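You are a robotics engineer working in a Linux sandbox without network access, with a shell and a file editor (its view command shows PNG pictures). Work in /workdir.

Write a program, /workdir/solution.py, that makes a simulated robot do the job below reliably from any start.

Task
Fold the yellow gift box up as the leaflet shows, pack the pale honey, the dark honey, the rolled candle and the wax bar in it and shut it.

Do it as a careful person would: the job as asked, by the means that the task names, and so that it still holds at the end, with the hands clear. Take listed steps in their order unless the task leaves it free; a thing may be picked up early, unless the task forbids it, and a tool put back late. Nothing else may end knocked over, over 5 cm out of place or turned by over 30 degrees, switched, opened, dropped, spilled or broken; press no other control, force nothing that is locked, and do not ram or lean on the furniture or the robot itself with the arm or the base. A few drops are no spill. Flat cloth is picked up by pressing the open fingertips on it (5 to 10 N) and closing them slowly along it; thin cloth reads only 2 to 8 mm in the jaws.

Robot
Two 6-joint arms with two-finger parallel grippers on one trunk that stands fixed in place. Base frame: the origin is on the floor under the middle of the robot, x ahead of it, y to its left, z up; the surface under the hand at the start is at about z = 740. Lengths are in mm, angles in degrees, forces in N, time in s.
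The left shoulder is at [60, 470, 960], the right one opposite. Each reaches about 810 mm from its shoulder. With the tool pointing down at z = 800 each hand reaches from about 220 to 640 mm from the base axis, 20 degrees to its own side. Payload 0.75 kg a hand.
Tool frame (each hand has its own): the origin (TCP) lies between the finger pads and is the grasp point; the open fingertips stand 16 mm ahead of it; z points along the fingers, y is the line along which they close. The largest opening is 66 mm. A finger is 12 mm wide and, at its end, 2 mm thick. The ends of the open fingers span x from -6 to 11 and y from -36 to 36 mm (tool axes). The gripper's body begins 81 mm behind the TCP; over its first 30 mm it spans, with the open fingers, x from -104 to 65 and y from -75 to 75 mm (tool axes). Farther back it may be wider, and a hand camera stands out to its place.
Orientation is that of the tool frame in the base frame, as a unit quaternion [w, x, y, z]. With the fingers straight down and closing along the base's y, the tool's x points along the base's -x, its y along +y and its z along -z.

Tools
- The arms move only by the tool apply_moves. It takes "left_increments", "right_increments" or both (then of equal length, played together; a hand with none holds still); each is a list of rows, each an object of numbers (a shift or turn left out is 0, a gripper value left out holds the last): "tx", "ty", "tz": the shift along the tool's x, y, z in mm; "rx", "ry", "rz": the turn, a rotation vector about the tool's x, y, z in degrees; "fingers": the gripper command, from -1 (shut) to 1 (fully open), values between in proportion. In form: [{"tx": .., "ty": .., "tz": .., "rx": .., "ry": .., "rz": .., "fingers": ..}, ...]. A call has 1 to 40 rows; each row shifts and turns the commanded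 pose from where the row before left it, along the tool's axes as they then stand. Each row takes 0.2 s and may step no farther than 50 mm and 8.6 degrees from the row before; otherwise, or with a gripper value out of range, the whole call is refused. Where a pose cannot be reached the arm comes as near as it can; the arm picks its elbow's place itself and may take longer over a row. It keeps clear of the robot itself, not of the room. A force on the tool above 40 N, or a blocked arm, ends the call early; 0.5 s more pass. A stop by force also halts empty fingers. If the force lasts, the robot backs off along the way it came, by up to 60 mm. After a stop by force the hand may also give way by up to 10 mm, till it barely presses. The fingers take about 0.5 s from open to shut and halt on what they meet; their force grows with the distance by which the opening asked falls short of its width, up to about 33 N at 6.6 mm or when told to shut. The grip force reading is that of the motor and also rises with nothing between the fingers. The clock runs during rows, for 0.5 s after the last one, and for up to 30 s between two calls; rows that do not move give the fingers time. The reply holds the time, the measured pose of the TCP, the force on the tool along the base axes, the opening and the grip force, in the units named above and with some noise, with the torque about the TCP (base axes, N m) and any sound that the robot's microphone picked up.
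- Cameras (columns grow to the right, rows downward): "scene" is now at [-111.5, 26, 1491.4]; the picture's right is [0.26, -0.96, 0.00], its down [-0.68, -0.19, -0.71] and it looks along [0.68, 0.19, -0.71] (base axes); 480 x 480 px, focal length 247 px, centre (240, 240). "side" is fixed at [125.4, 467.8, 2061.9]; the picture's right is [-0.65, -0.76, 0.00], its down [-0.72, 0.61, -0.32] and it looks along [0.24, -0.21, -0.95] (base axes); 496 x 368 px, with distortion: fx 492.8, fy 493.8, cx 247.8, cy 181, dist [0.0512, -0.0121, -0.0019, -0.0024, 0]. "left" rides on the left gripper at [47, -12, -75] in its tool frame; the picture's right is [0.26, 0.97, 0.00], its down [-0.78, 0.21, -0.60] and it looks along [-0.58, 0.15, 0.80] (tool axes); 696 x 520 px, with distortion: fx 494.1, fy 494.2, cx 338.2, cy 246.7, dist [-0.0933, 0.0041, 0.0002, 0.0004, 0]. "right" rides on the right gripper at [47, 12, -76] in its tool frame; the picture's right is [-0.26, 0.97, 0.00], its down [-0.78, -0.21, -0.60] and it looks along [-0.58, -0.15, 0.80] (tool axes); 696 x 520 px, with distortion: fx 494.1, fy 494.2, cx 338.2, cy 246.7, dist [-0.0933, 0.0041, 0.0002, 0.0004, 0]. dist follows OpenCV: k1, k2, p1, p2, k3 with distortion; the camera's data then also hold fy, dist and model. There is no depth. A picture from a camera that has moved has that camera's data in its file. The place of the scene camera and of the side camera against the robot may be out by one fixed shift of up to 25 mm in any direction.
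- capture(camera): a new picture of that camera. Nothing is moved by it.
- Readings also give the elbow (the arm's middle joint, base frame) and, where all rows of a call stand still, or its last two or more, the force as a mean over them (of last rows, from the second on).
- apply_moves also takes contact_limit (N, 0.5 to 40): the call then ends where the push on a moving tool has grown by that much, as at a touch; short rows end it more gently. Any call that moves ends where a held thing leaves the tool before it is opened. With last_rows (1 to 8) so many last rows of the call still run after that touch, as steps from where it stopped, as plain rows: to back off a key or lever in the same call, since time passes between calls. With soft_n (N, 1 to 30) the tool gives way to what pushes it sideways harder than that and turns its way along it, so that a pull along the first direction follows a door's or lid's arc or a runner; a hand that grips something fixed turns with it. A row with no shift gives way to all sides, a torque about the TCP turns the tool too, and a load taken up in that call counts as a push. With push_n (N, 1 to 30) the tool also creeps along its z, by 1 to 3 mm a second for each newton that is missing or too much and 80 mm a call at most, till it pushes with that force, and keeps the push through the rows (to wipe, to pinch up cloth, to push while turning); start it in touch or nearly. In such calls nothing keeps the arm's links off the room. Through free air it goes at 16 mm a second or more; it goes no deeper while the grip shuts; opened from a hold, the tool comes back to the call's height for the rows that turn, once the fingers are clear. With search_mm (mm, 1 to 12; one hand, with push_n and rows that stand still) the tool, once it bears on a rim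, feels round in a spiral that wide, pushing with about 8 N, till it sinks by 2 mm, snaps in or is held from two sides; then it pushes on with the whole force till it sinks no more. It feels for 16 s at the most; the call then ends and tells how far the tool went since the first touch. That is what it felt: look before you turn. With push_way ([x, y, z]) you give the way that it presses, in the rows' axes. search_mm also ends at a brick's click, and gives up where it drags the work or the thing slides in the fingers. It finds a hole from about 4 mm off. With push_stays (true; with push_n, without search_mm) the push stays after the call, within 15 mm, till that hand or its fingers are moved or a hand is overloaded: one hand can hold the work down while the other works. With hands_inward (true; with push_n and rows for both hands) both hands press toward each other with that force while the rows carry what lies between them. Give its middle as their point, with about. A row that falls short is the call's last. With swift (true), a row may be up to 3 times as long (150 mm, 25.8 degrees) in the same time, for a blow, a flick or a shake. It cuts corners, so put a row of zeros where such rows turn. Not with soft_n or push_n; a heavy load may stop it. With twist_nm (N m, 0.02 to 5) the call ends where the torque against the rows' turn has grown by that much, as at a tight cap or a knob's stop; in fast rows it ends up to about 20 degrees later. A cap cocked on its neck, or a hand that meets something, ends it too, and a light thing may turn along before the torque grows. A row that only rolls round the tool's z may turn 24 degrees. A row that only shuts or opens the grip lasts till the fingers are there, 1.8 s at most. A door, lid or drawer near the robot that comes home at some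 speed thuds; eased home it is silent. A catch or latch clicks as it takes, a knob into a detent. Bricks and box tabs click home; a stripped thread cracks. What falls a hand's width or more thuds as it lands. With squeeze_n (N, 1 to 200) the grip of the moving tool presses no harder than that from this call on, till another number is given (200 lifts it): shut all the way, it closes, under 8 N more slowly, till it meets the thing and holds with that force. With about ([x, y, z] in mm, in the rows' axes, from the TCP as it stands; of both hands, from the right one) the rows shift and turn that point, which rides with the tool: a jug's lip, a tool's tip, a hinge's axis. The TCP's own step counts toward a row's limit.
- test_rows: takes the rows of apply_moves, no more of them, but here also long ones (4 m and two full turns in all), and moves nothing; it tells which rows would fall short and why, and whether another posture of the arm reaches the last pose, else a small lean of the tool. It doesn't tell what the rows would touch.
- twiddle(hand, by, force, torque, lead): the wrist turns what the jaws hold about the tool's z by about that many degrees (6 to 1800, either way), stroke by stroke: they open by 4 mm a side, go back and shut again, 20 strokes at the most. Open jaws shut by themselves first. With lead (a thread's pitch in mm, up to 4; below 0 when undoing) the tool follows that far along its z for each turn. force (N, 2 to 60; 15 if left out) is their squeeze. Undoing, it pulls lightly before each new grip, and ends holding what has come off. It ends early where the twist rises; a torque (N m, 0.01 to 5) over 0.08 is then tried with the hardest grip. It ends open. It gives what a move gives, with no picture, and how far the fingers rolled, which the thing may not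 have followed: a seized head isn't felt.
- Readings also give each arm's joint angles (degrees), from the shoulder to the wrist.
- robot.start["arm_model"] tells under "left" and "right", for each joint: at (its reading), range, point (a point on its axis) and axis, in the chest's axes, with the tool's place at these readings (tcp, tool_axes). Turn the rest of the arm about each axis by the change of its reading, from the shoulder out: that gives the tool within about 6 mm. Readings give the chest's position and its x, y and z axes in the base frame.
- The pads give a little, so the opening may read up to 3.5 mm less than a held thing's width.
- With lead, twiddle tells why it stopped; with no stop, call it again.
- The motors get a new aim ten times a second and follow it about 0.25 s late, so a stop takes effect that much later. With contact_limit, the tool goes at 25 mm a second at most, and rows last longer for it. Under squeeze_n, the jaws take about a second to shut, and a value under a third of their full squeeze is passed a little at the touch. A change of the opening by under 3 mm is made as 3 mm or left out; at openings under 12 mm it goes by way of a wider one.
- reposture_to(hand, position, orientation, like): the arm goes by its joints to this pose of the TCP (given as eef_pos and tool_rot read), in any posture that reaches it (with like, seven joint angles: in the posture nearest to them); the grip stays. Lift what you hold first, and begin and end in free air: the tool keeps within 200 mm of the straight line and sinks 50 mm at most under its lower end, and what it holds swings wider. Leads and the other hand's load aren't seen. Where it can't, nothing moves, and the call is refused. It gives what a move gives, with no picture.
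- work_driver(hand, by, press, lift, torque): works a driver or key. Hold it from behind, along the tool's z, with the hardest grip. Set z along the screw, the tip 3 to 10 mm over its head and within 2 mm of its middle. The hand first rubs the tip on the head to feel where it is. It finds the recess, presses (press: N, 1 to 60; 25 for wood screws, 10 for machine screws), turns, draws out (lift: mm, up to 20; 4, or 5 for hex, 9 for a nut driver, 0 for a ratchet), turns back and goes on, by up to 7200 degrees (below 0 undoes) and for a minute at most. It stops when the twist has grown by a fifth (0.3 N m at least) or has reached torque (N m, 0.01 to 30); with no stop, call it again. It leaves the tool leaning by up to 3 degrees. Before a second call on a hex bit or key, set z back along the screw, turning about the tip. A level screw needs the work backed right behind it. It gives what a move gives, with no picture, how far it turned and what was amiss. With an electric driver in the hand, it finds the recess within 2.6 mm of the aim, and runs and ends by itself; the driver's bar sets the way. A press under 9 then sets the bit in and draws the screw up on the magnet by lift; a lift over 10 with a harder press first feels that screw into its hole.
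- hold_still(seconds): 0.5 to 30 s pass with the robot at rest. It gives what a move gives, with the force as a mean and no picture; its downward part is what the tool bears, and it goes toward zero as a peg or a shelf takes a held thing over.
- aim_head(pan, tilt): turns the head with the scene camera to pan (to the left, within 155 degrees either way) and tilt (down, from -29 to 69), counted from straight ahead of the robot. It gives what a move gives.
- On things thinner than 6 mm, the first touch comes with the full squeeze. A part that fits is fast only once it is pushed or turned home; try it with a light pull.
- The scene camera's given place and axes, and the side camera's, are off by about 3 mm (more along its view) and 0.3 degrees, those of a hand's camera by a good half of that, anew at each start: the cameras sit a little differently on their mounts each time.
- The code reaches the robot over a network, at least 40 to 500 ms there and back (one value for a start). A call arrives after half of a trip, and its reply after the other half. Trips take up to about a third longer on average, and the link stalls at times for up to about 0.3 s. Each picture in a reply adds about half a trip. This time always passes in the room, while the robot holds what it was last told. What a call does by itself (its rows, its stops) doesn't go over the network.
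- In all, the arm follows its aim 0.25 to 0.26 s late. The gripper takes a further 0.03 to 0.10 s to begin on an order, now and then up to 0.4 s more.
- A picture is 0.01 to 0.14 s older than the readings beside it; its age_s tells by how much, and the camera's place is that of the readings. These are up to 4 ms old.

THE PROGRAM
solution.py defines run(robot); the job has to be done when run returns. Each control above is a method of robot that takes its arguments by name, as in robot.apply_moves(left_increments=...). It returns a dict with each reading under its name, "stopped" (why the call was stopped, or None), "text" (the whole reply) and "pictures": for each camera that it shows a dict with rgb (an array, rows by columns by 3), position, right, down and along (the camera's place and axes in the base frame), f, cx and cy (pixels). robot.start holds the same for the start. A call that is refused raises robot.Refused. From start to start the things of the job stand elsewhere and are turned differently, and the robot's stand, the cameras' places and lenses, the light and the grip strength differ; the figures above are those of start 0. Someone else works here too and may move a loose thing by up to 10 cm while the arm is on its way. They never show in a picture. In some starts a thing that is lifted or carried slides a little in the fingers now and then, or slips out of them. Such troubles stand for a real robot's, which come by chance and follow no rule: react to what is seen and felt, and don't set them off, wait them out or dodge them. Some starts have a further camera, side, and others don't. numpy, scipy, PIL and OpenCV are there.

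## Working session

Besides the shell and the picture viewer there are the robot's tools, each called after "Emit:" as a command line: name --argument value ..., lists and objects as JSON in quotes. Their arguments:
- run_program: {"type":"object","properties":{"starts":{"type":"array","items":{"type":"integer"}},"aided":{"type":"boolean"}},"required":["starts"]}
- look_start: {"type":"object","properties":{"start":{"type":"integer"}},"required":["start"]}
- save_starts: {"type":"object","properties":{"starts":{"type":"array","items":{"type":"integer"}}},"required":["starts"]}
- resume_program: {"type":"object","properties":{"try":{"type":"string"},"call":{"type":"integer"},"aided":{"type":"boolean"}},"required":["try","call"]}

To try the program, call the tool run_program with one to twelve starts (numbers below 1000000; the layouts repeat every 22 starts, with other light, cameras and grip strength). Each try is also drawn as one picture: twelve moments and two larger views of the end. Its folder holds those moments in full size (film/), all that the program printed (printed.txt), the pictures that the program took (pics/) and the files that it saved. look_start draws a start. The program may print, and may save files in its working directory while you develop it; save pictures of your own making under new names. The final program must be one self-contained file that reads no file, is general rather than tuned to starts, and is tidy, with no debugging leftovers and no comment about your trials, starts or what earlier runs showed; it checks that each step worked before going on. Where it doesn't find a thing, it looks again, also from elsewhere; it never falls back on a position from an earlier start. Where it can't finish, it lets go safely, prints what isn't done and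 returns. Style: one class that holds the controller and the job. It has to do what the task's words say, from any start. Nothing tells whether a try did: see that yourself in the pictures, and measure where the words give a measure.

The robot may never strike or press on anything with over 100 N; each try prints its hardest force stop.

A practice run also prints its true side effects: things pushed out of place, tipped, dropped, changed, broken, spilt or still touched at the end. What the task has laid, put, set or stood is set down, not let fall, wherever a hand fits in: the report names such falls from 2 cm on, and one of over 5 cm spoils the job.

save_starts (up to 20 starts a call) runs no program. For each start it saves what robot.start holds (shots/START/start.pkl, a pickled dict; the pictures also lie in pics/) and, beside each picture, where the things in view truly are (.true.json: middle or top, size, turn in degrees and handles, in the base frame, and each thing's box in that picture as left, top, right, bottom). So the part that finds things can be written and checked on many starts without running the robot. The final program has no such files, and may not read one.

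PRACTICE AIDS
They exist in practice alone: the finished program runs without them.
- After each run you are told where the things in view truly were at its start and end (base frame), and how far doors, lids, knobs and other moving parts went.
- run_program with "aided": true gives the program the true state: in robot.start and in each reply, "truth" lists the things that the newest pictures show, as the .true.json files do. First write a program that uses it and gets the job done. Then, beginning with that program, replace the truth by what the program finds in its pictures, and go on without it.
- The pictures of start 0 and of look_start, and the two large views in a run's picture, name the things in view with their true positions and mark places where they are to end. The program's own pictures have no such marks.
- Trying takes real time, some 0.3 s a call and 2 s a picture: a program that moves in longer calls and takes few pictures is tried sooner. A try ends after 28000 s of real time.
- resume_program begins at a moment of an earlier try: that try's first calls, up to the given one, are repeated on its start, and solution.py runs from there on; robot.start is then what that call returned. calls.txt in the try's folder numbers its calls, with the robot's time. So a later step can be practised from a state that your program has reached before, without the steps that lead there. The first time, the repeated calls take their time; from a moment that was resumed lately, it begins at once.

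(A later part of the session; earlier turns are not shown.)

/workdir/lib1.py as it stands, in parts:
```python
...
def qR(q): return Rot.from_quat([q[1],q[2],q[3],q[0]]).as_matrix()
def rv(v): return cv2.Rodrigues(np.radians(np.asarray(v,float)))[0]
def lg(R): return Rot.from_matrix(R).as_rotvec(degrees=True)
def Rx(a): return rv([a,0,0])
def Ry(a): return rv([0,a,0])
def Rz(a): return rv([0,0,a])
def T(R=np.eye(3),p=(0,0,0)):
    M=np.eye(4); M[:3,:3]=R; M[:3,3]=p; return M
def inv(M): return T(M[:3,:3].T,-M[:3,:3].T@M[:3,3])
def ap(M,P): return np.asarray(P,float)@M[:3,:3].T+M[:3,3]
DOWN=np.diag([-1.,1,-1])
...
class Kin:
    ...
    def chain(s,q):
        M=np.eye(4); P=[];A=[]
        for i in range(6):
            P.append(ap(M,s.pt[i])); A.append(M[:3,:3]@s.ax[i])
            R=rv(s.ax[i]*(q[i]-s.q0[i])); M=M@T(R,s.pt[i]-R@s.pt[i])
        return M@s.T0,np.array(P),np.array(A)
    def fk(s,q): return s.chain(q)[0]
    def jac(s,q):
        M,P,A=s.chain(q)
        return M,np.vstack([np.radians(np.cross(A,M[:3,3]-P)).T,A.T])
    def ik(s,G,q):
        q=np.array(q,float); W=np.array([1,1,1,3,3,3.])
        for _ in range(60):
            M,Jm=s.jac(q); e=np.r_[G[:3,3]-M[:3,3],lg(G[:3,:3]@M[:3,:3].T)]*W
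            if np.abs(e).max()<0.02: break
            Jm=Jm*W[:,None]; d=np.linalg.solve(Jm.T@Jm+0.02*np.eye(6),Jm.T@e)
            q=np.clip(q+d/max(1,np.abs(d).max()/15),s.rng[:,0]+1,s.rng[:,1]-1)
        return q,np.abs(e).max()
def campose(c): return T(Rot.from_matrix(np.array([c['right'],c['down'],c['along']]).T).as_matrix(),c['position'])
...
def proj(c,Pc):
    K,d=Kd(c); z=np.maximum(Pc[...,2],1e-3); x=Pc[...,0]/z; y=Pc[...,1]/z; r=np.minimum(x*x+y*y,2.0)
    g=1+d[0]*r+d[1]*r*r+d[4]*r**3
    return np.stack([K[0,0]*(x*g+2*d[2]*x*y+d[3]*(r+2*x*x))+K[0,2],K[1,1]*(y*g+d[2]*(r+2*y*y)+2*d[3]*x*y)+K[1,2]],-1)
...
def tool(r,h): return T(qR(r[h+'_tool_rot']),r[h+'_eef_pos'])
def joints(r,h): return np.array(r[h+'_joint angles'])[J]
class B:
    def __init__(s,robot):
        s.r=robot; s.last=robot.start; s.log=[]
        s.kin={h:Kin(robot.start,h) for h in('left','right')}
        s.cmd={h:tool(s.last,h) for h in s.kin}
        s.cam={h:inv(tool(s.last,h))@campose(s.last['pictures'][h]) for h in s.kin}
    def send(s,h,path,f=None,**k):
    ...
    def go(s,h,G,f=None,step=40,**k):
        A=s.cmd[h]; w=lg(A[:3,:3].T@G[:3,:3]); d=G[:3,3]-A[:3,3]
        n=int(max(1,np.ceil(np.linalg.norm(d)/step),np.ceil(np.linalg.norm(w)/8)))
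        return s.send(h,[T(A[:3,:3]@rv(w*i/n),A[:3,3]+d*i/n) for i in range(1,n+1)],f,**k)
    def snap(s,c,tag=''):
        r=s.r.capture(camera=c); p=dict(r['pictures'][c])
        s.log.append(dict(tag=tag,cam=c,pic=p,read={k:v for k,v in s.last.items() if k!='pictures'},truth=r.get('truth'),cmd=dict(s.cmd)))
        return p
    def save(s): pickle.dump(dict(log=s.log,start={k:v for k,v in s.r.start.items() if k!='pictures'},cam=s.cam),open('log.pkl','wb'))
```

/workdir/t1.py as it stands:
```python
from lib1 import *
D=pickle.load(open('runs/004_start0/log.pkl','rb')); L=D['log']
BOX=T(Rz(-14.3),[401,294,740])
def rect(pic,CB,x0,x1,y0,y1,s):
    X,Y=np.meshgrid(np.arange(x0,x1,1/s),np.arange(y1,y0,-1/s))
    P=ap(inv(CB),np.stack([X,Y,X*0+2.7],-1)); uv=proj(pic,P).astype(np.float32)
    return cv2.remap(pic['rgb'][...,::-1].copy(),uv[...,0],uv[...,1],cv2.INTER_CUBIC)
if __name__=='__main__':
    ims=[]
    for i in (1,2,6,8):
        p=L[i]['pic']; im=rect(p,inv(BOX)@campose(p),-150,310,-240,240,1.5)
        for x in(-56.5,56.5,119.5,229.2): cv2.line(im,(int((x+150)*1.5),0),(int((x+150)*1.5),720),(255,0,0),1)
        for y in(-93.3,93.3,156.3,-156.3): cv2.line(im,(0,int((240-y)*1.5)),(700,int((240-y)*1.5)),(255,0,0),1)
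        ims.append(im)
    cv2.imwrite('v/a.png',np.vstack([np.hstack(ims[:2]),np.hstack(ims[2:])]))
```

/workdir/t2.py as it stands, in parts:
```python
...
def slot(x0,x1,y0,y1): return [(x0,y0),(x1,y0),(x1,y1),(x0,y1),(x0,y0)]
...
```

```bash
cd /workdir; cat > seg.py <<'E'
SEG=[[(-119.3,14),(-119.3,88)],[(-117.3,93),(-115.8,117.2),(-102.3,142.7),(-65,142.7)],[(-58.2,145),(-58.2,155)],[(-53.9,163.2),(-51,224.4),(-43,224.4)],[(-17,224.4),(17,224.4)],[(43,224.4),(51,224.4),(53.9,163.2)],[(58.2,155),(58.2,145)],
 [(65,142.7),(102.3,142.7),(115.8,117.2),(117,100)],[(127.7,100),(134.3,109.6),(143.8,118.9),(157.5,129.3),(169.2,136.4),(204.3,136.4),(222.5,87)],[(232,78.2),(265,78.2),(273.1,76.7),(280.4,72.2),(285.3,65.6),(287.6,55.2),(287.6,0)],slot(17.8,41.7,84.7,89.3),slot(-41.7,-17.8,84.7,89.3)]
E
python3 t2.py | cut -c1-200
cat > t4.py <<'E'
from t2 import *
np.set_printoptions(precision=2)
out=pickle.load(open('poses.pkl','rb'))
def torq(kin,q):
    M,P,A=kin.chain(q); g=np.array([0,0,-9.81e-3])
    ms=[(1,.8,(P[1]+P[2])/2+.2*(P[2]-P[1])),(2,.32,P[2]+(P[3]-P[2])*.55),(3,.41,P[3]+(P[4]-P[3])*.5),(4,.12,P[4]+(P[5]-P[4])*.5),(5,.7,ap(M,[-12,0,-110]))]
    return np.array([sum(A[j]@np.cross(c-P[j],m*g) for k,m,c in ms if k>=j) for j in range(6)])
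for h in('left','right'):
    kin=Kin(D['start'],h); X0=D['cam'][h]
    S=[(joints(l['read'],h),tool(l['read'],h),inv(o[0]),l['cmd'][h]) for l,o in zip(L,out) if l['cam']==h and o[1]>100]
    tq=[torq(kin,s[0]) for s in S]; qc=[kin.ik(s[3],s[0])[0] for s in S]
    def res(x,mode):
        r=[]
        for (q,M,C,_),t,c in zip(S,tq,qc):
            dq=x[:6]+(x[15:21]*t if mode>0 else 0)+(x[21:27]*np.tanh(t/.03) if mode>1 else 0)+(x[27:33]*np.sign(c-q) if mode>2 else 0)
            Mt=kin.fk(q+dq)@inv(kin.fk(q))@M
            Ct=BOX@T(Rz(x[12]),[x[13],x[14],0])@C@inv(X0@T(rv(x[6:9]),x[9:12]))
            r.append(np.r_[Mt[:3,3]-Ct[:3,3],4*lg(Mt[:3,:3]@Ct[:3,:3].T)])
        return np.array(r)
    pri=np.r_[[3]*6,[.2]*3,[2]*3,.2,.5,.5,[3]*6,[1]*6,[1]*6]
    print(h,'raw',res(np.zeros(33),0).mean(0)/[1,1,1,4,4,4],res(np.zeros(33),0).std(0)/[1,1,1,4,4,4])
    for mode in range(4):
        x=least_squares(lambda x:np.r_[res(x,mode).ravel(),.7*x/pri],np.zeros(33),loss='soft_l1').x; r=res(x,mode)
        print(mode,'rms',r.std(0)/[1,1,1,4,4,4]); print('  off',x[:6],'cam',x[6:12],'box',x[12:15],'\n  comp',x[15:21],'bl',x[21:27],'dir',x[27:])
E
python3 t4.py
```

```text
[(np.int64(196), 0.14), (np.int64(212), 0.17), (np.int64(270), 0.15), (np.int64(133), 0.09), (np.int64(212), 0.12), (np.int64(87), 0.13), (np.int64(171), 0.15), (np.int64(90), 0.12), (np.int64(216), 0
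left raw [-1.02 -1.89  0.62 -0.41 -1.06  1.28] [1.63 2.58 1.54 0.99 0.48 0.5 ]
0 rms [0.59 0.65 0.71 0.2  0.16 0.18]
  off [-0.21 -0.02  0.08 -0.    1.49 -1.39] cam [ 0.   -0.24 -0.14 -0.06 -0.3   1.36] box [ 0.19 -4.55  0.01] 
  comp [0. 0. 0. 0. 0. 0.] bl [0. 0. 0. 0. 0. 0.] dir [0. 0. 0. 0. 0. 0.]
1 rms [0.65 0.59 0.58 0.18 0.14 0.17]
  off [-0.24  0.46 -0.06  0.02  1.42 -1.42] cam [ 0.   -0.22 -0.13  0.05 -0.05  1.01] box [ 0.19 -3.79  0.01] 
  comp [-0.   -0.05  0.   -0.52 -0.54  1.58] bl [0. 0. 0. 0. 0. 0.] dir [0. 0. 0. 0. 0. 0.]
2 rms [0.64 0.58 0.58 0.18 0.14 0.17]
  off [-0.23  0.4  -0.07  0.01  1.43 -1.42] cam [ 0.01 -0.22 -0.13  0.04 -0.09  1.04] box [ 0.19 -3.79  0.01] 
  comp [ 0.   -0.05  0.01 -0.65 -0.94 -0.24] bl [-0.    0.04 -0.01  0.03  0.08  0.11] dir [0. 0. 0. 0. 0. 0.]
3 rms [0.63 0.56 0.52 0.17 0.13 0.13]
  off [-0.22  0.36 -0.02  0.05  1.46 -1.41] cam [ 0.01 -0.22 -0.13  0.07 -0.15  1.18] box [ 0.19 -3.85  0.01] 
  comp [ 0.   -0.05  0.   -0.47 -0.42 -0.22] bl [-0.    0.04 -0.   -0.    0.01  0.12] dir [0.01 0.04 0.07 0.08 0.08 0.09]
right raw [-2.36  6.11 -3.96 -0.48 -2.49  1.49] [0.76 0.69 1.37 0.16 0.2  0.37]
0 rms [0.2  0.22 0.33 0.05 0.07 0.06]
  off [-0.71 -0.29  0.12  1.76  0.97  1.24] cam [-0.16  0.05  0.05 -0.45  0.7  -2.68] box [-0.37 -0.06  0.22] 
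  comp [0. 0. 0. 0. 0. 0.] bl [0. 0. 0. 0. 0. 0.] dir [0. 0. 0. 0. 0. 0.]
1 rms [0.2  0.2  0.3  0.05 0.06 0.06]
  off [-0.71  0.07 -0.33  1.78  1.05  1.21] cam [-0.16  0.04  0.04 -0.48  0.76 -2.85] box [-0.35 -0.06  0.22] 
  comp [ 0.   -0.03  0.1   0.01 -0.19  0.4 ] bl [0. 0. 0. 0. 0. 0.] dir [0. 0. 0. 0. 0. 0.]
2 rms [0.19 0.2  0.29 0.06 0.05 0.06]
  off [-0.72  0.06 -0.29  1.8   0.96  1.18] cam [-0.16  0.04  0.04 -0.49  0.78 -2.87] box [-0.34 -0.06  0.19] 
  comp [ 0.   -0.03  0.1   0.29 -0.22  0.12] bl [ 0.    0.01 -0.03 -0.06  0.1   0.01] dir [0. 0. 0. 0. 0. 0.]
3 rms [0.2  0.19 0.25 0.06 0.05 0.06]
  off [-0.73 -0.02 -0.09  1.84  0.99  1.14] cam [-0.16  0.02  0.03 -0.51  0.79 -2.93] box [-0.32 -0.06  0.18] 
  comp [-0.   -0.02  0.03  0.39 -0.31 -0.  ] bl [ 0.   -0.   -0.01 -0.07  0.11 -0.01] dir [ 0.    0.01 -0.03 -0.01 -0.01  0.03]
```

```bash
cd /workdir; cat > t5.py <<'E'
from lib1 import *
D=pickle.load(open('runs/004_start0/log.pkl','rb')); L=D['log']
g=lambda im:(255*(im/255.)**.5).astype(np.uint8)
p=L[3]['pic']; X=D['cam']['left']; im=p['rgb'][...,::-1]
def dr(im,P,col,o,s):
    u=(proj(p,ap(inv(X),P))-o+.5)*s-.5; cv2.polylines(im,[(u*8).astype(np.int32)],False,col,1,16,3)
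o1=np.array([110,70]);o2=np.array([450,150]);s=4
a=cv2.resize(g(L[1]['pic']['rgb'][...,::-1])[70:220,110:230],None,fx=s,fy=s,interpolation=cv2.INTER_CUBIC);b=cv2.resize(g(L[1]['pic']['rgb'][...,::-1])[150:300,450:570],None,fx=s,fy=s,interpolation=cv2.INTER_CUBIC)
for y,i,o in((-33,a,o1),(33,b,o2)):
    dr(i,[[-6,y,16],[6,y,16],[6,y,0],[-6,y,0],[-6,y,16]],(0,0,255),o,s)
    dr(i,[[-6,y*35/33,16],[6,y*35/33,16]],(0,255,0),o,s)
ims=[np.hstack([a,b])]
row=[]
for l in (L[-3],L[-1]):
    row.append(cv2.resize(g(l['pic']['rgb'][::-1,::-1,::-1])[20:390,180:476],(480,600),interpolation=cv2.INTER_CUBIC))
cv2.imwrite('v/a.png',np.vstack([ims[0],np.hstack(row)]))
E
python3 t5.py
```

```text
(no output)
```

View /workdir/v/a.png

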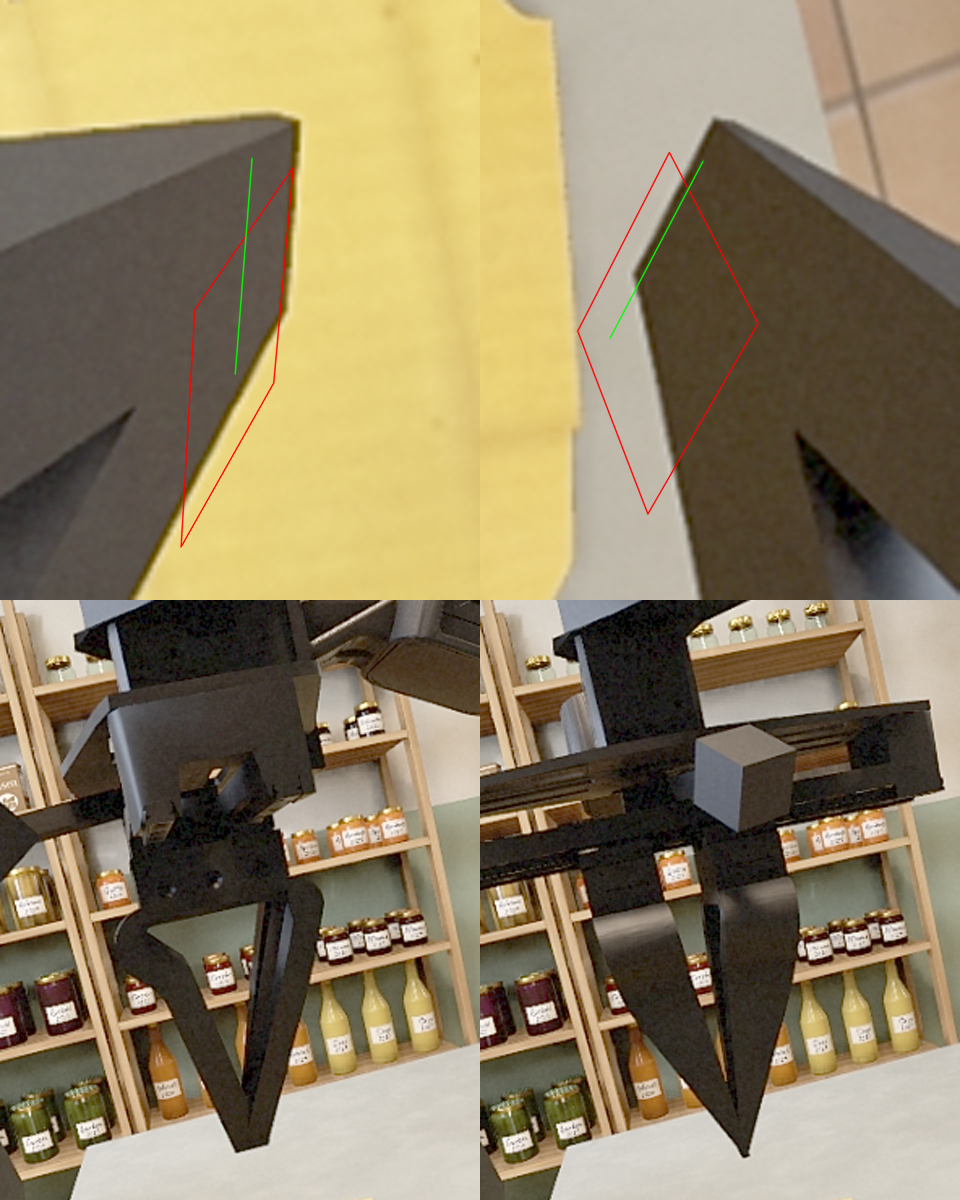

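```bash
cd /workdir; cat lib1.py > solution.py; cat >> solution.py <<'E'
def run(robot):
    b=B(robot); rng=np.random.default_rng(2); rec=[]
    b.go('left',T(Ry(-20)@DOWN,[420,300,830])); b.go('right',T(Rx(35)@Rz(90)@DOWN,[350,0,870]))
    q={h:b.kin[h].ik(b.cmd[h],joints(b.last,h))[0] for h in b.kin}; q0={h:q[h].copy() for h in q}
    sg=rng.choice([-1,1],6)
    for i in range(110):
        if i%11==0: sg=-sg if i%22 else rng.choice([-1,1],6)*1
        for h in q:
            far=np.abs(q[h]-q0[h])>2.5
        rows={}
        for h in q:
            if i==66:
                b.go(h,T(Ry(-45)@DOWN,[600,300,880]) if h=='left' else T(Rx(45)@Rz(90)@DOWN,[350,160,900])); q[h]=b.kin[h].ik(b.cmd[h],joints(b.last,h))[0]
            q[h]=q[h]+sg*np.array([.12,.4,.4,.15,.2,.2]); G=b.kin[h].fk(q[h]); Dd=inv(b.cmd[h])@G; b.cmd[h]=G
            rows[h+'_increments']=[dict(zip(('tx','ty','tz','rx','ry','rz'),map(float,np.r_[Dd[:3,3],lg(Dd[:3,:3])])))]
        b.last=robot.apply_moves(**rows)
        rec.append({h:(q[h].copy(),joints(b.last,h),b.last[h+'_force'],b.last[h+'_moment'],tool(b.last,h)) for h in q})
    pickle.dump(rec,open('rec.pkl','wb'))
    b.go('left',T(Ry(33)@DOWN,[400,300,900]))
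    for f in(1,.5,0,-.5,-.8,-1):
        b.send('left',[b.cmd['left']]*3,f); b.snap('left'); print(f,b.last['left_gripper_width'],b.last['left_grasp_force'])
    print(robot.test_rows(left_increments=[dict(tx=10)])['text'])
    print(robot.test_rows(left_increments=[dict(tx=-700)])['text'])
    b.save()
E
cat > plot.py <<'E'
import numpy as np,cv2
def plot(series,W=400,H=250,title='',dots=False):
    im=np.full((H,W,3),255,np.uint8); cols=[(200,0,0),(0,0,220),(0,150,0),(150,0,150),(0,150,150),(0,0,0)]
    X=np.concatenate([s[0] for s in series]);Y=np.concatenate([s[1] for s in series]); x0,x1,y0,y1=np.nanmin(X),np.nanmax(X),np.nanmin(Y),np.nanmax(Y)
    f=lambda x,y:np.c_[40+(np.asarray(x)-x0)/(x1-x0+1e-9)*(W-50),H-20-(np.asarray(y)-y0)/(y1-y0+1e-9)*(H-40)].astype(np.int32)
    if y0<0<y1: cv2.polylines(im,[f([x0,x1],[0,0])],False,(190,190,190))
    for (x,y),c in zip(series,cols):
        if dots:
            for p in f(x,y): cv2.circle(im,tuple(map(int,p)),2,c,-1)
        else: cv2.polylines(im,[f(x,y)],False,c,1,16)
    for t,p in((f'{y1:.2f}',(0,25)),(f'{y0:.2f}',(0,H-20)),(f'{x0:.1f}',(40,H-4)),(f'{x1:.1f}',(W-45,H-4)),(title,(80,12))): cv2.putText(im,t,p,0,.4,(0,0,0))
    return im
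def grid(ims,n):
    ims=list(ims)
    while len(ims)%n: ims.append(ims[0]*0)
    return np.vstack([np.hstack(ims[r:r+n]) for r in range(0,len(ims),n)])
E
```

```text
(no output)
```

Emit:
run_program --starts '[0]'

```text
start 0: the program ran to its end; ended at 150 s after 129 calls; force stops 0; side effects: none; picture: runs/005_start0/film.png
truly, at the start (base frame, mm): yellow gift box middle [401.0, 294.0, 741.0], turned -104.0 degrees; pale honey middle [479.0, -148.0, 767.0], turned 146.0 degrees; yellow gift box inside top [405.0, 293.0, 743.0], turned -104.0 degrees; dark honey middle [413.0, -103.0, 767.0], turned 146.0 degrees; rolled candle middle [536.0, -65.0, 765.0], turned 146.0 degrees; wax bar middle [469.0, -20.0, 758.0], turned -124.0 degrees; yellow gift box right outer wall middle [370.0, 173.0, 741.0], turned to -0.0 degrees (shut 90.0, open 0.0); yellow gift box right front ear middle [288.0, 204.0, 741.0], turned to -0.0 degrees (shut 90.0, open 0.0); honey gift fittings board middle [474.0, -84.0, 744.0], turned 146.0 degrees; yellow gift box right wall top middle [361.0, 139.0, 741.0], turned to 0.0 degrees (shut 90.0, open 0.0); yellow gift box front wall middle [316.0, 316.0, 741.0], turned to 0.0 degrees (shut 90.0, open 0.0); yellow gift box right back ear middle [456.0, 161.0, 741.0], turned to 0.0 degrees (shut 90.0, open 0.0); yellow gift box right inner wall middle [353.0, 106.0, 741.0], turned to 0.0 degrees (shut 90.0, open 0.0); yellow gift box back wall middle [486.0, 272.0, 741.0], turned to -0.0 degrees (shut 90.0, open 0.0); yellow gift box left front ear middle [345.0, 427.0, 741.0], turned to -0.0 degrees (shut 90.0, open 0.0); yellow gift box left outer wall middle [432.0, 415.0, 741.0], turned to -0.0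 degrees (shut 90.0, open 0.0)
truly, at the end (base frame, mm): yellow gift box middle [401.0, 294.0, 741.0], turned -104.0 degrees; pale honey middle [479.0, -148.0, 767.0], turned 146.0 degrees; yellow gift box inside top [405.0, 293.0, 743.0], turned -104.0 degrees; dark honey middle [413.0, -103.0, 767.0], turned 146.0 degrees; rolled candle middle [536.0, -65.0, 765.0], turned 146.0 degrees; wax bar middle [469.0, -20.0, 758.0], turned -124.0 degrees; yellow gift box right wall top middle [361.0, 139.0, 741.0], turned to 0.0 degrees (shut 90.0, open 0.0); yellow gift box right outer wall middle [370.0, 173.0, 741.0], turned to -0.0 degrees (shut 90.0, open 0.0); yellow gift box right inner wall middle [353.0, 106.0, 741.0], turned to 0.0 degrees (shut 90.0, open 0.0); yellow gift box right front ear middle [288.0, 204.0, 741.0], turned to -0.0 degrees (shut 90.0, open 0.0); yellow gift box right back ear middle [456.0, 161.0, 741.0], turned to 0.0 degrees (shut 90.0, open 0.0); yellow gift box front wall middle [316.0, 316.0, 741.0], turned to 0.0 degrees (shut 90.0, open 0.0); yellow gift box back wall middle [486.0, 272.0, 741.0], turned to -0.0 degrees (shut 90.0, open 0.0); yellow gift box left outer wall middle [432.0, 415.0, 741.0], turned to -0.0 degrees (shut 90.0, open 0.0); yellow gift box left front ear middle [345.0, 427.0, 741.0], turned to -0.0 degrees (shut 90.0, open 0.0); yellow gift box left back ear middle [513.0, 384.0, 741.0], turned to 0.0 degrees (shut 90.0, open 0.0)
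truly, parts that move: yellow gift box right outer wall turns from 90 (shut) to 0 (open) degrees: -0 at the start, -0 to -0 on the way, -0 at the end; yellow gift box right front ear turns from 90 (shut) to 0 (open) degrees: -0 at the start, -0 to -0 on the way, -0 at the end; yellow gift box right wall top turns from 90 (shut) to 0 (open) degrees: 0 at the start, 0 to 0 on the way, 0 at the end; yellow gift box front wall turns from 90 (shut) to 0 (open) degrees: 0 at the start, 0 to 0 on the way, 0 at the end; yellow gift box right back ear turns from 90 (shut) to 0 (open) degrees: 0 at the start, 0 to 0 on the way, 0 at the end; yellow gift box right inner wall turns from 90 (shut) to 0 (open) degrees: 0 at the start, 0 to 0 on the way, 0 at the end; yellow gift box back wall turns from 90 (shut) to 0 (open) degrees: -0 at the start, -0 to -0 on the way, -0 at the end; yellow gift box left front ear turns from 90 (shut) to 0 (open) degrees: -0 at the start, -0 to -0 on the way, -0 at the end
1 66.1 0.2
0.5 50.0 0.0
0 32.9 0.0
-0.5 16.9 0.1
-0.8 5.9 0.1
-1 0.0 25.8
every row is in reach
left hand would fall short: row 1 (row 1: joint 2 at its end (1 is at the shoulder); short by 548.0 mm and 0.0 degrees; no clear posture reaches the last pose from here)
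```

```bash
cd /workdir; python3 - <<'E'
from lib1 import *
from plot import *
rec=pickle.load(open('runs/005_start0/rec.pkl','rb'))
ims=[]
for j in range(6):
    ims.append(plot([(np.arange(len(rec)),np.array([r[h][0][j]-r[h][1][j] for r in rec])) for h in('left','right')],title=f'cmd-meas j{j}'))
cv2.imwrite('v/a.png',grid(ims,3))
E
```

```text
(no output)
```

View /workdir/v/a.png

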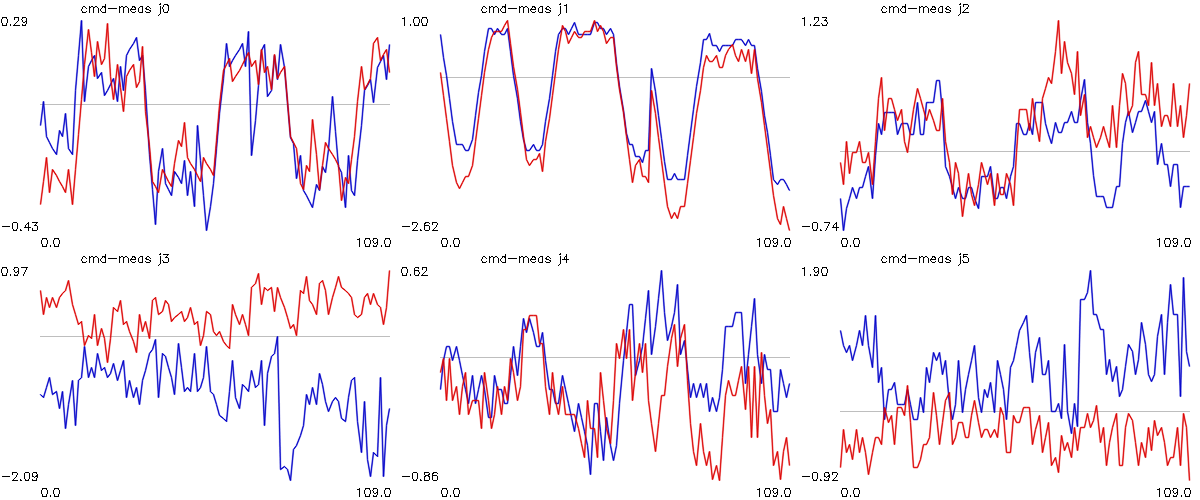

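```bash
cd /workdir; python3 - <<'E'
from lib1 import *
from plot import *
np.set_printoptions(precision=2)
rec=pickle.load(open('runs/005_start0/rec.pkl','rb'));D=pickle.load(open('runs/005_start0/log.pkl','rb'))
ims=[]
for h in('left','right'):
    k=Kin(D['start'],h); E=[];Q=[]
    for r in rec:
        qm=k.ik(r[h][4],r[h][1])[0]; Q.append(qm-r[h][1])
        q=r[h][0].copy(); q[1]=qm[1]; M=k.fk(q); E.append(np.r_[r[h][4][:3,3]-M[:3,3],lg(r[h][4][:3,:3]@M[:3,:3].T)])
    E=np.array(E); print(np.std(Q,0),np.mean(Q,0),E.std(0),E.mean(0)); x=np.arange(len(rec))
    ims.append(plot([(x,E[:,i]) for i in range(3)],title=h+' pos'))
    ims.append(plot([(x,E[:,i+3]) for i in range(3)],title=h+' rot'))
    ims.append(plot([(x,np.array([r[h][2][i] for r in rec])) for i in range(3)],title=h+' F'))
cv2.imwrite('v/a.png',grid(ims,3))
# finger corners by stereo over the openings
for l in D['log']:
    im=l['pic']['rgb']; m=(im.max(2)<100).astype(np.uint8); m=cv2.morphologyEx(m,cv2.MORPH_OPEN,np.ones((5,5),np.uint8))
    n,lab,st,_=cv2.connectedComponentsWithStats(m); out=[]
    for i in range(1,n):
        if st[i,4]>8000:
            c=max(cv2.findContours(((im.max(2)<130)&(cv2.dilate((lab==i).astype(np.uint8),np.ones((7,7)))>0)).astype(np.uint8),cv2.RETR_EXTERNAL,cv2.CHAIN_APPROX_NONE)[0],key=len)
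            p=cv2.approxPolyDP(c,2,True)[:,0]; out.append([tuple(map(int,a)) for a in p if 5<a[0]<690 and a[1]<300])
    print(l['read']['left_gripper_width'],out)
E
```

```text
[0.05 0.04 0.05 0.15 0.07 0.16] [ 0.02  0.03  0.01 -0.02 -0.03  0.03] [2.69 1.36 2.01 0.33 0.43 0.25] [-1.23 -1.   -0.62 -0.21  0.33  0.  ]
[0.03 0.04 0.08 0.1  0.1  0.11] [-0.01 -0.    0.03  0.02 -0.01 -0.05] [2.7  1.13 2.42 0.36 0.34 0.29] [-0.25 -0.02  0.61 -0.16 -0.03  0.09]
66.1 [[(182, 99), (149, 101), (148, 98), (139, 98), (137, 102), (181, 147), (184, 111)], [(508, 180), (502, 192), (497, 191), (496, 194), (500, 196), (488, 218), (573, 212), (515, 181)]]
50.0 [[(225, 109), (125, 120), (220, 158)], [(472, 171), (455, 208), (458, 238), (455, 235), (457, 246), (460, 243), (484, 174)]]
32.9 [[(270, 120), (263, 118), (165, 136), (262, 167)], [(433, 161), (417, 204), (555, 230), (564, 232), (504, 200), (441, 162)]]
16.9 [[(310, 129), (282, 133), (112, 179), (104, 176), (98, 183), (65, 194), (301, 175)], [(396, 151), (381, 192), (493, 209), (407, 155)]]
5.9 [[(339, 136), (330, 135), (164, 189), (123, 206), (103, 201), (98, 195), (92, 198), (49, 186), (25, 189), (220, 292), (192, 284), (171, 287), (115, 270), (70, 248), (91, 247), (102, 251), (136, 253), (300, 293)], [(369, 145), (356, 185), (486, 218), (378, 147)]]
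0.0 [[(355, 140), (349, 140), (218, 191), (168, 214), (107, 199), (104, 195), (95, 195), (91, 201), (79, 206), (58, 224), (46, 240), (41, 237), (44, 242), (24, 274)]]
```

View /workdir/v/a.png

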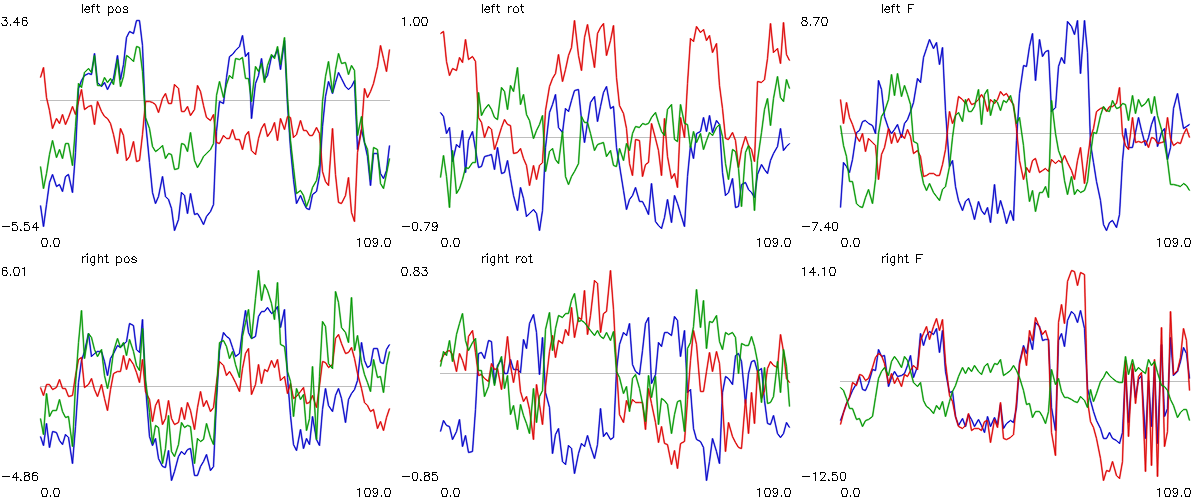

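```bash
cd /workdir; cat > t6.py <<'E'
from lib1 import *
from scipy.optimize import least_squares
np.set_printoptions(precision=3)
def torq(kin,q):
    M,P,A=kin.chain(q); g=np.array([0,0,-9.81e-3])
    ms=[(1,.8,(P[1]+P[2])/2+.2*(P[2]-P[1])),(2,.32,P[2]+(P[3]-P[2])*.55),(3,.41,P[3]+(P[4]-P[3])*.5),(4,.12,P[4]+(P[5]-P[4])*.5),(5,.7,ap(M,[-12,0,-110]))]
    return np.array([sum(A[j]@np.cross(c-P[j],m*g) for k,m,c in ms if k>=j) for j in range(6)])
if __name__=='__main__':
  rec=pickle.load(open('runs/005_start0/rec.pkl','rb'));D=pickle.load(open('runs/005_start0/log.pkl','rb'))
  for h in('left','right'):
    k=Kin(D['start'],h); qc=np.array([r[h][0] for r in rec]); qm=np.array([k.ik(r[h][4],r[h][1])[0] for r in rec]); tq=np.array([torq(k,q) for q in qm])
    Js=[k.jac(q) for q in qc]; p0=np.array(D['start'][h+'_eef_pos'])
    def res(x):
        out=[]; e=np.zeros(6)
        for i in range(len(rec)):
            M,Jm=Js[i]; dq=np.linalg.solve(Jm,np.r_[x[:3]+np.radians(np.cross(x[3:6],M[:3,3]-p0)),x[3:6]])
            sag=x[6:12]*tq[i]; b=np.abs(x[12:18])+np.abs(x[18:24]*tq[i])
            if i in(0,66): e=qc[i]+dq+sag-qm[i]; continue
            e=np.clip(e+qc[i]-qc[i-1],-b,b); out.append(Jm@(qc[i]+dq+sag-e-qm[i])*[1,1,1,3,3,3])
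        return np.array(out)
    x0=np.r_[np.zeros(12),[.2]*6,[.02]*6]
    x=least_squares(lambda x:np.r_[res(x).ravel(),x*np.r_[[.5]*3,[1]*3,[3]*6,[1]*6,[5]*6]],x0).x
    print(h,res(x).std(0)/[1,1,1,3,3,3],'T',x[:6],'\nsag',x[6:12],'\nb',x[12:18],x[18:],'\ntq',tq.min(0),tq.max(0), 'start rot',lg(DOWN@qR(D['start'][h+'_tool_rot']).T))
    r=res(x); print('diff noise',np.diff(r,axis=0).std(0)/1.41/[1,1,1,3,3,3])
  # stereo
  p=D['log'][0]['pic']; X=D['cam']['left']
  obs={'La':[(66.1,182.7,99),(50,225,109),(32.9,270,120),(16.9,310,129),(5.9,339,136),(0,355,140)],'Lb':[(66.1,181,147),(50,220,158),(32.9,262,167),(16.9,301,175)],
  'Ra':[(66.1,509,180),(50,472,171),(32.9,433,161),(16.9,396,151),(5.9,369,145)],'Rb':[(66.1,488,218),(50,455,208),(32.9,417,204),(16.9,381,192),(5.9,356,185)]}
  for n,o in obs.items():
    o=np.array(o); sg=-1 if n[0]=='L' else 1
    r=least_squares(lambda x:(proj(p,ap(inv(X),x+np.outer(o[:,0]/2*sg,[0,1,0])))-o[:,1:]).ravel(),[0,0,16]); print(n,r.x,r.fun.std())
E
python3 t6.py
```

```text
left [0.659 0.567 0.651 0.121 0.16  0.145] T [-0.191 -0.14   5.713 -0.694 -0.571 -0.049] 
sag [ 0.     0.157  0.108  0.112  0.34  -0.004] 
b [0.153 0.335 0.131 0.019 0.139 0.094] [-0.     0.113  0.078  0.    -0.06  -0.   ] 
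tq [ 0.     5.186  2.779  0.092  0.116 -0.005] [0.    7.554 3.538 0.176 0.263 0.006] start rot [-0.458 -0.344  0.   ]
diff noise [0.459 0.428 0.507 0.087 0.127 0.122]
right [0.776 0.599 1.394 0.201 0.179 0.132] T [-0.301  0.354  0.875 -0.221 -0.009 -0.046] 
sag [-0.     0.084 -0.047  0.177  0.556 -0.003] 
b [0.189 0.682 0.362 0.099 0.11  0.036] [ 0.007  0.063  0.    -0.014 -0.027  0.005] 
tq [ 0.     7.446  3.494 -0.289  0.161 -0.003] [ 0.     9.895  4.165 -0.241  0.369  0.011] start rot [ 0.688 -0.344  0.   ]
diff noise [0.504 0.44  0.895 0.133 0.139 0.123]
La [ 9.51   0.266 13.631] 0.5500567619844873
Lb [-1.319  0.524 14.841] 0.6051854181998164
Ra [ 9.154  0.485 13.999] 0.41386164899861216
Rb [-0.741  0.695 14.508] 1.2501361243086895
```

```bash
cd /workdir; cat > lib2.py <<'E'
TIP=T(p=[4,0,16])
def torq(kin,q):
    M,P,A=kin.chain(q); g=np.array([0,0,-9.81e-3])
    ms=[(1,.8,(P[1]+P[2])/2+.2*(P[2]-P[1])),(2,.32,P[2]+(P[3]-P[2])*.55),(3,.41,P[3]+(P[4]-P[3])*.5),(4,.12,P[4]+(P[5]-P[4])*.5),(5,.7,ap(M,[-12,0,-110]))]
    return np.array([sum(A[j]@np.cross(c-P[j],m*g) for k,m,c in ms if k>=j) for j in range(6)])
def lerp(A,G,t):
    return T(A[:3,:3]@rv(lg(A[:3,:3].T@G[:3,:3])*t),A[:3,3]+(G[:3,3]-A[:3,3])*t)
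class Arm:
    def __init__(s,start,h):
        s.h=h; s.kin=Kin(start,h); s.cmd=tool(start,h); s.cam=inv(s.cmd)@campose(start['pictures'][h])
        s.off=np.zeros(6); s.shift=np.zeros(3); s.bias=np.zeros(6); s.q=s.kin.ik(s.cmd,joints(start,h))[0]; s.dir=np.zeros(6); s.f=1; s.ext=s.q.copy()
    def tip(s,q): return T(p=s.shift)@s.kin.fk(q+s.off)@TIP
    def solve(s,G,q):
        q,e=s.kin.ik(T(p=-s.shift)@G@inv(TIP),q+s.off); return q-s.off,e
    def read(s,r): return s.kin.ik(tool(r,s.h),joints(r,s.h))[0]
    def row(s,q,f):
        t=torq(s.kin,q); b=np.array([.16,.4,.15,.05,.12,.06])+np.array([0,.095,.06,0,0,0])*np.abs(t)
        s.dir=np.clip(s.dir+(q-s.q)/.08,-1,1); s.q=q
        G=s.kin.fk(q+b*s.dir-np.array([0,.05,0,0,0,0])*t+s.bias); D=inv(s.cmd)@G; s.cmd=G; s.f=f
        return dict(zip(('tx','ty','tz','rx','ry','rz','fingers'),map(float,np.r_[D[:3,3],lg(D[:3,:3]),f])))
class C:
    def __init__(s,robot,state=None):
        s.r=robot; s.last=robot.start; s.log=[]; s.n=0
        if state: s.a,s.box=pickle.loads(state)
        else: s.a={h[0].upper():Arm(robot.start,h) for h in('left','right')}
    def now(s,h): return s.a[h].tip(s.a[h].read(s.last))
    def aim(s,h): return s.a[h].tip(s.a[h].q)
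    def path(s,h,Gs,f=None,step=30,turn=6.5):
        a=s.a[h]; A=s.aim(h); q=a.q; out=[]
        for G in Gs:
            n=int(max(1,np.ceil(np.linalg.norm(G[:3,3]-A[:3,3])/step-1e-3),np.ceil(np.linalg.norm(lg(A[:3,:3].T@G[:3,:3]))/turn)))
            for i in range(1,n+1):
                q,e=a.solve(lerp(A,G,i/n),q); out.append(q)
                if e>1: print('unreachable',h,q,e)
            A=G
        return out
    def go(s,h,Gs,f=None,step=30,turn=6.5,learn=False,**k):
        if isinstance(Gs,np.ndarray): Gs=[Gs]
        a=s.a[h]; qs=s.path(h,Gs,f,step,turn)
        for i in range(0,len(qs),40):
            s.last=s.r.apply_moves(**{a.h+'_increments':[a.row(q,a.f if f is None else f) for q in qs[i:i+40]]},**k); s.n+=1
            if s.last['stopped']: print('STOP',s.last['stopped'])
        if learn: a.bias+=a.q-a.read(s.last)
        ex=[l for l in s.last['text'].split('\n') if not l.startswith(('left','right','clock','chest','head'))]
        if ex: print('  text:',ex)
    def settle(s,h,G,f=None,n=2):
        s.go(h,G,f,learn=True)
        for _ in range(n):
            if np.linalg.norm(s.now(h)[:3,3]-G[:3,3])<1.2: break
            s.go(h,G,learn=True)
    def truth(s): return {t['name'].replace('yellow gift box ',''):t for t in s.last.get('truth',[])}
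    def rep(s,h,tag=''):
        t=s.truth(); b=t.get('yellow gift box'); B=inv(s.box)
        print(s.n,tag,h,'aim',(B@s.aim(h))[:3,3],'is',(B@s.now(h))[:3,3],'F',np.array(s.last[s.a[h].h+'_force']),'w',s.last[s.a[h].h+'_gripper_width'],(ap(B,b['centre']),b['yaw'],b['tilt']) if b else '',{''.join(w[0] for w in k.split()):v['now'] for k,v in t.items() if abs(v.get('now',0))>.5})
    def snap(s,c,tag=''):
        r=s.r.capture(camera=c); s.n+=1; p=dict(r['pictures'][c]); s.last=dict(s.last,truth=r.get('truth',[]))
        s.log.append(dict(tag=tag,cam=c,pic=p,read={k:v for k,v in s.last.items() if k!='pictures'},n=s.n))
        return p
    def save(s): pickle.dump(dict(log=s.log,start={k:v for k,v in s.r.start.items() if k!='pictures'}),open('log.pkl','wb'))
    def P(s,p,lean=(0,0),yaw=0):
        """tip pose in the box frame; lean = the way the wrist leans (deg), yaw of the tool about the vertical"""
        return s.box@T(rv([-lean[1],lean[0],0])@Rz(yaw)@DOWN,p)
def start0(robot):
    c=C(robot); c.box=T(Rz(-14.45),[401,294,740])
    c.a['L'].off=np.array([-.21,-.02,.08,0,1.49,-1.39]); c.a['L'].shift=np.array([4.4,-1.1,0])
    c.a['R'].off=np.array([-.71,-.29,.12,1.76,.97,1.24])
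    return c
E
cat > show.py <<'E'
import sys,glob,pickle,cv2,numpy as np
from plot import grid
run=sorted(glob.glob('runs/*'))[-1] if len(sys.argv)<2 or sys.argv[1]=='-' else glob.glob(f'runs/{sys.argv[1]}*')[0]
n=int(sys.argv[2]) if len(sys.argv)>2 else 4
L=pickle.load(open(run+'/log.pkl','rb'))['log']
if len(sys.argv)>3: L=[L[i] for i in eval(sys.argv[3])]
W=int(sys.argv[4]) if len(sys.argv)>4 else 348; H=W*3//4; ims=[]
for l in L:
    im=l['pic']['rgb'][...,::-1]
    if l['cam'] in('left','right'): im=im[::-1,::-1]
    if l['cam']=='side': im=im[90:330,90:410]
    if l['cam']=='scene': im=im[150:345,100:360]
    im=cv2.resize(im,(W,H),interpolation=cv2.INTER_AREA if im.shape[1]>W else cv2.INTER_CUBIC).copy(); cv2.putText(im,f"{l['n']} {l['tag']}",(3,14),0,.5,(255,0,255),2); ims.append(im)
cv2.imwrite('v/a.png',grid(ims,n))
E
cat lib1.py lib2.py > solution.py; cat >> solution.py <<'E'
def run(robot):
    c=start0(robot); P=c.P
    c.snap('side')
    c.go('L',P([0,290,120],(0,25),0),-.9)
    c.settle('L',P([0,236,12],(0,25),0),-1); c.rep('L')
    c.go('L',P([0,236,-2],(0,25),0),step=5); c.rep('L','down')
    for y,z in((228,-2),(223,-2),(221,1),(219,5),(217,10),(214,20)):
        c.go('L',P([0,y,z],(0,25),0),step=3); c.rep('L','free')
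    c.snap('left','free'); c.rep('L')
    c.go('L',P([0,260,30],(0,25),0)); c.snap('side'); c.rep('L')
    c.go('R',P([0,-130,100],(-10,-45),90),-1); c.settle('R',P([0,-130,15],(-10,-45),90)); c.rep('R'); c.go('R',P([0,-130,-8],(-10,-45),90),step=5); c.rep('R')
    b=c.truth()['yellow gift box']; c.box=T(Rz(b['yaw']+90),b['centre'][:2]+[740])
    c.settle('L',P([0,236,12],(0,25),0)); c.go('L',P([0,236,-2],(0,25),0),step=5); c.rep('L','down')
    for y,z in((228,-2),(222,-2),(220,1),(218,5),(216,10),(212,20),(205,30)):
        c.go('L',P([0,y,z],(0,25),0),step=3); c.rep('L','held')
    c.snap('left','held'); c.snap('right'); c.rep('L'); c.snap('side'); c.rep('L')
    c.go('L',P([0,260,30],(0,25),0)); c.snap('side'); c.rep('L')
    c.save()
E
cat > pr.sh <<'E'
d=$(ls -d /workdir/runs/* | tail -1); echo $d; cat $d/printed.txt | cut -c1-${1:-230}
E
```

```text
(no output)
```

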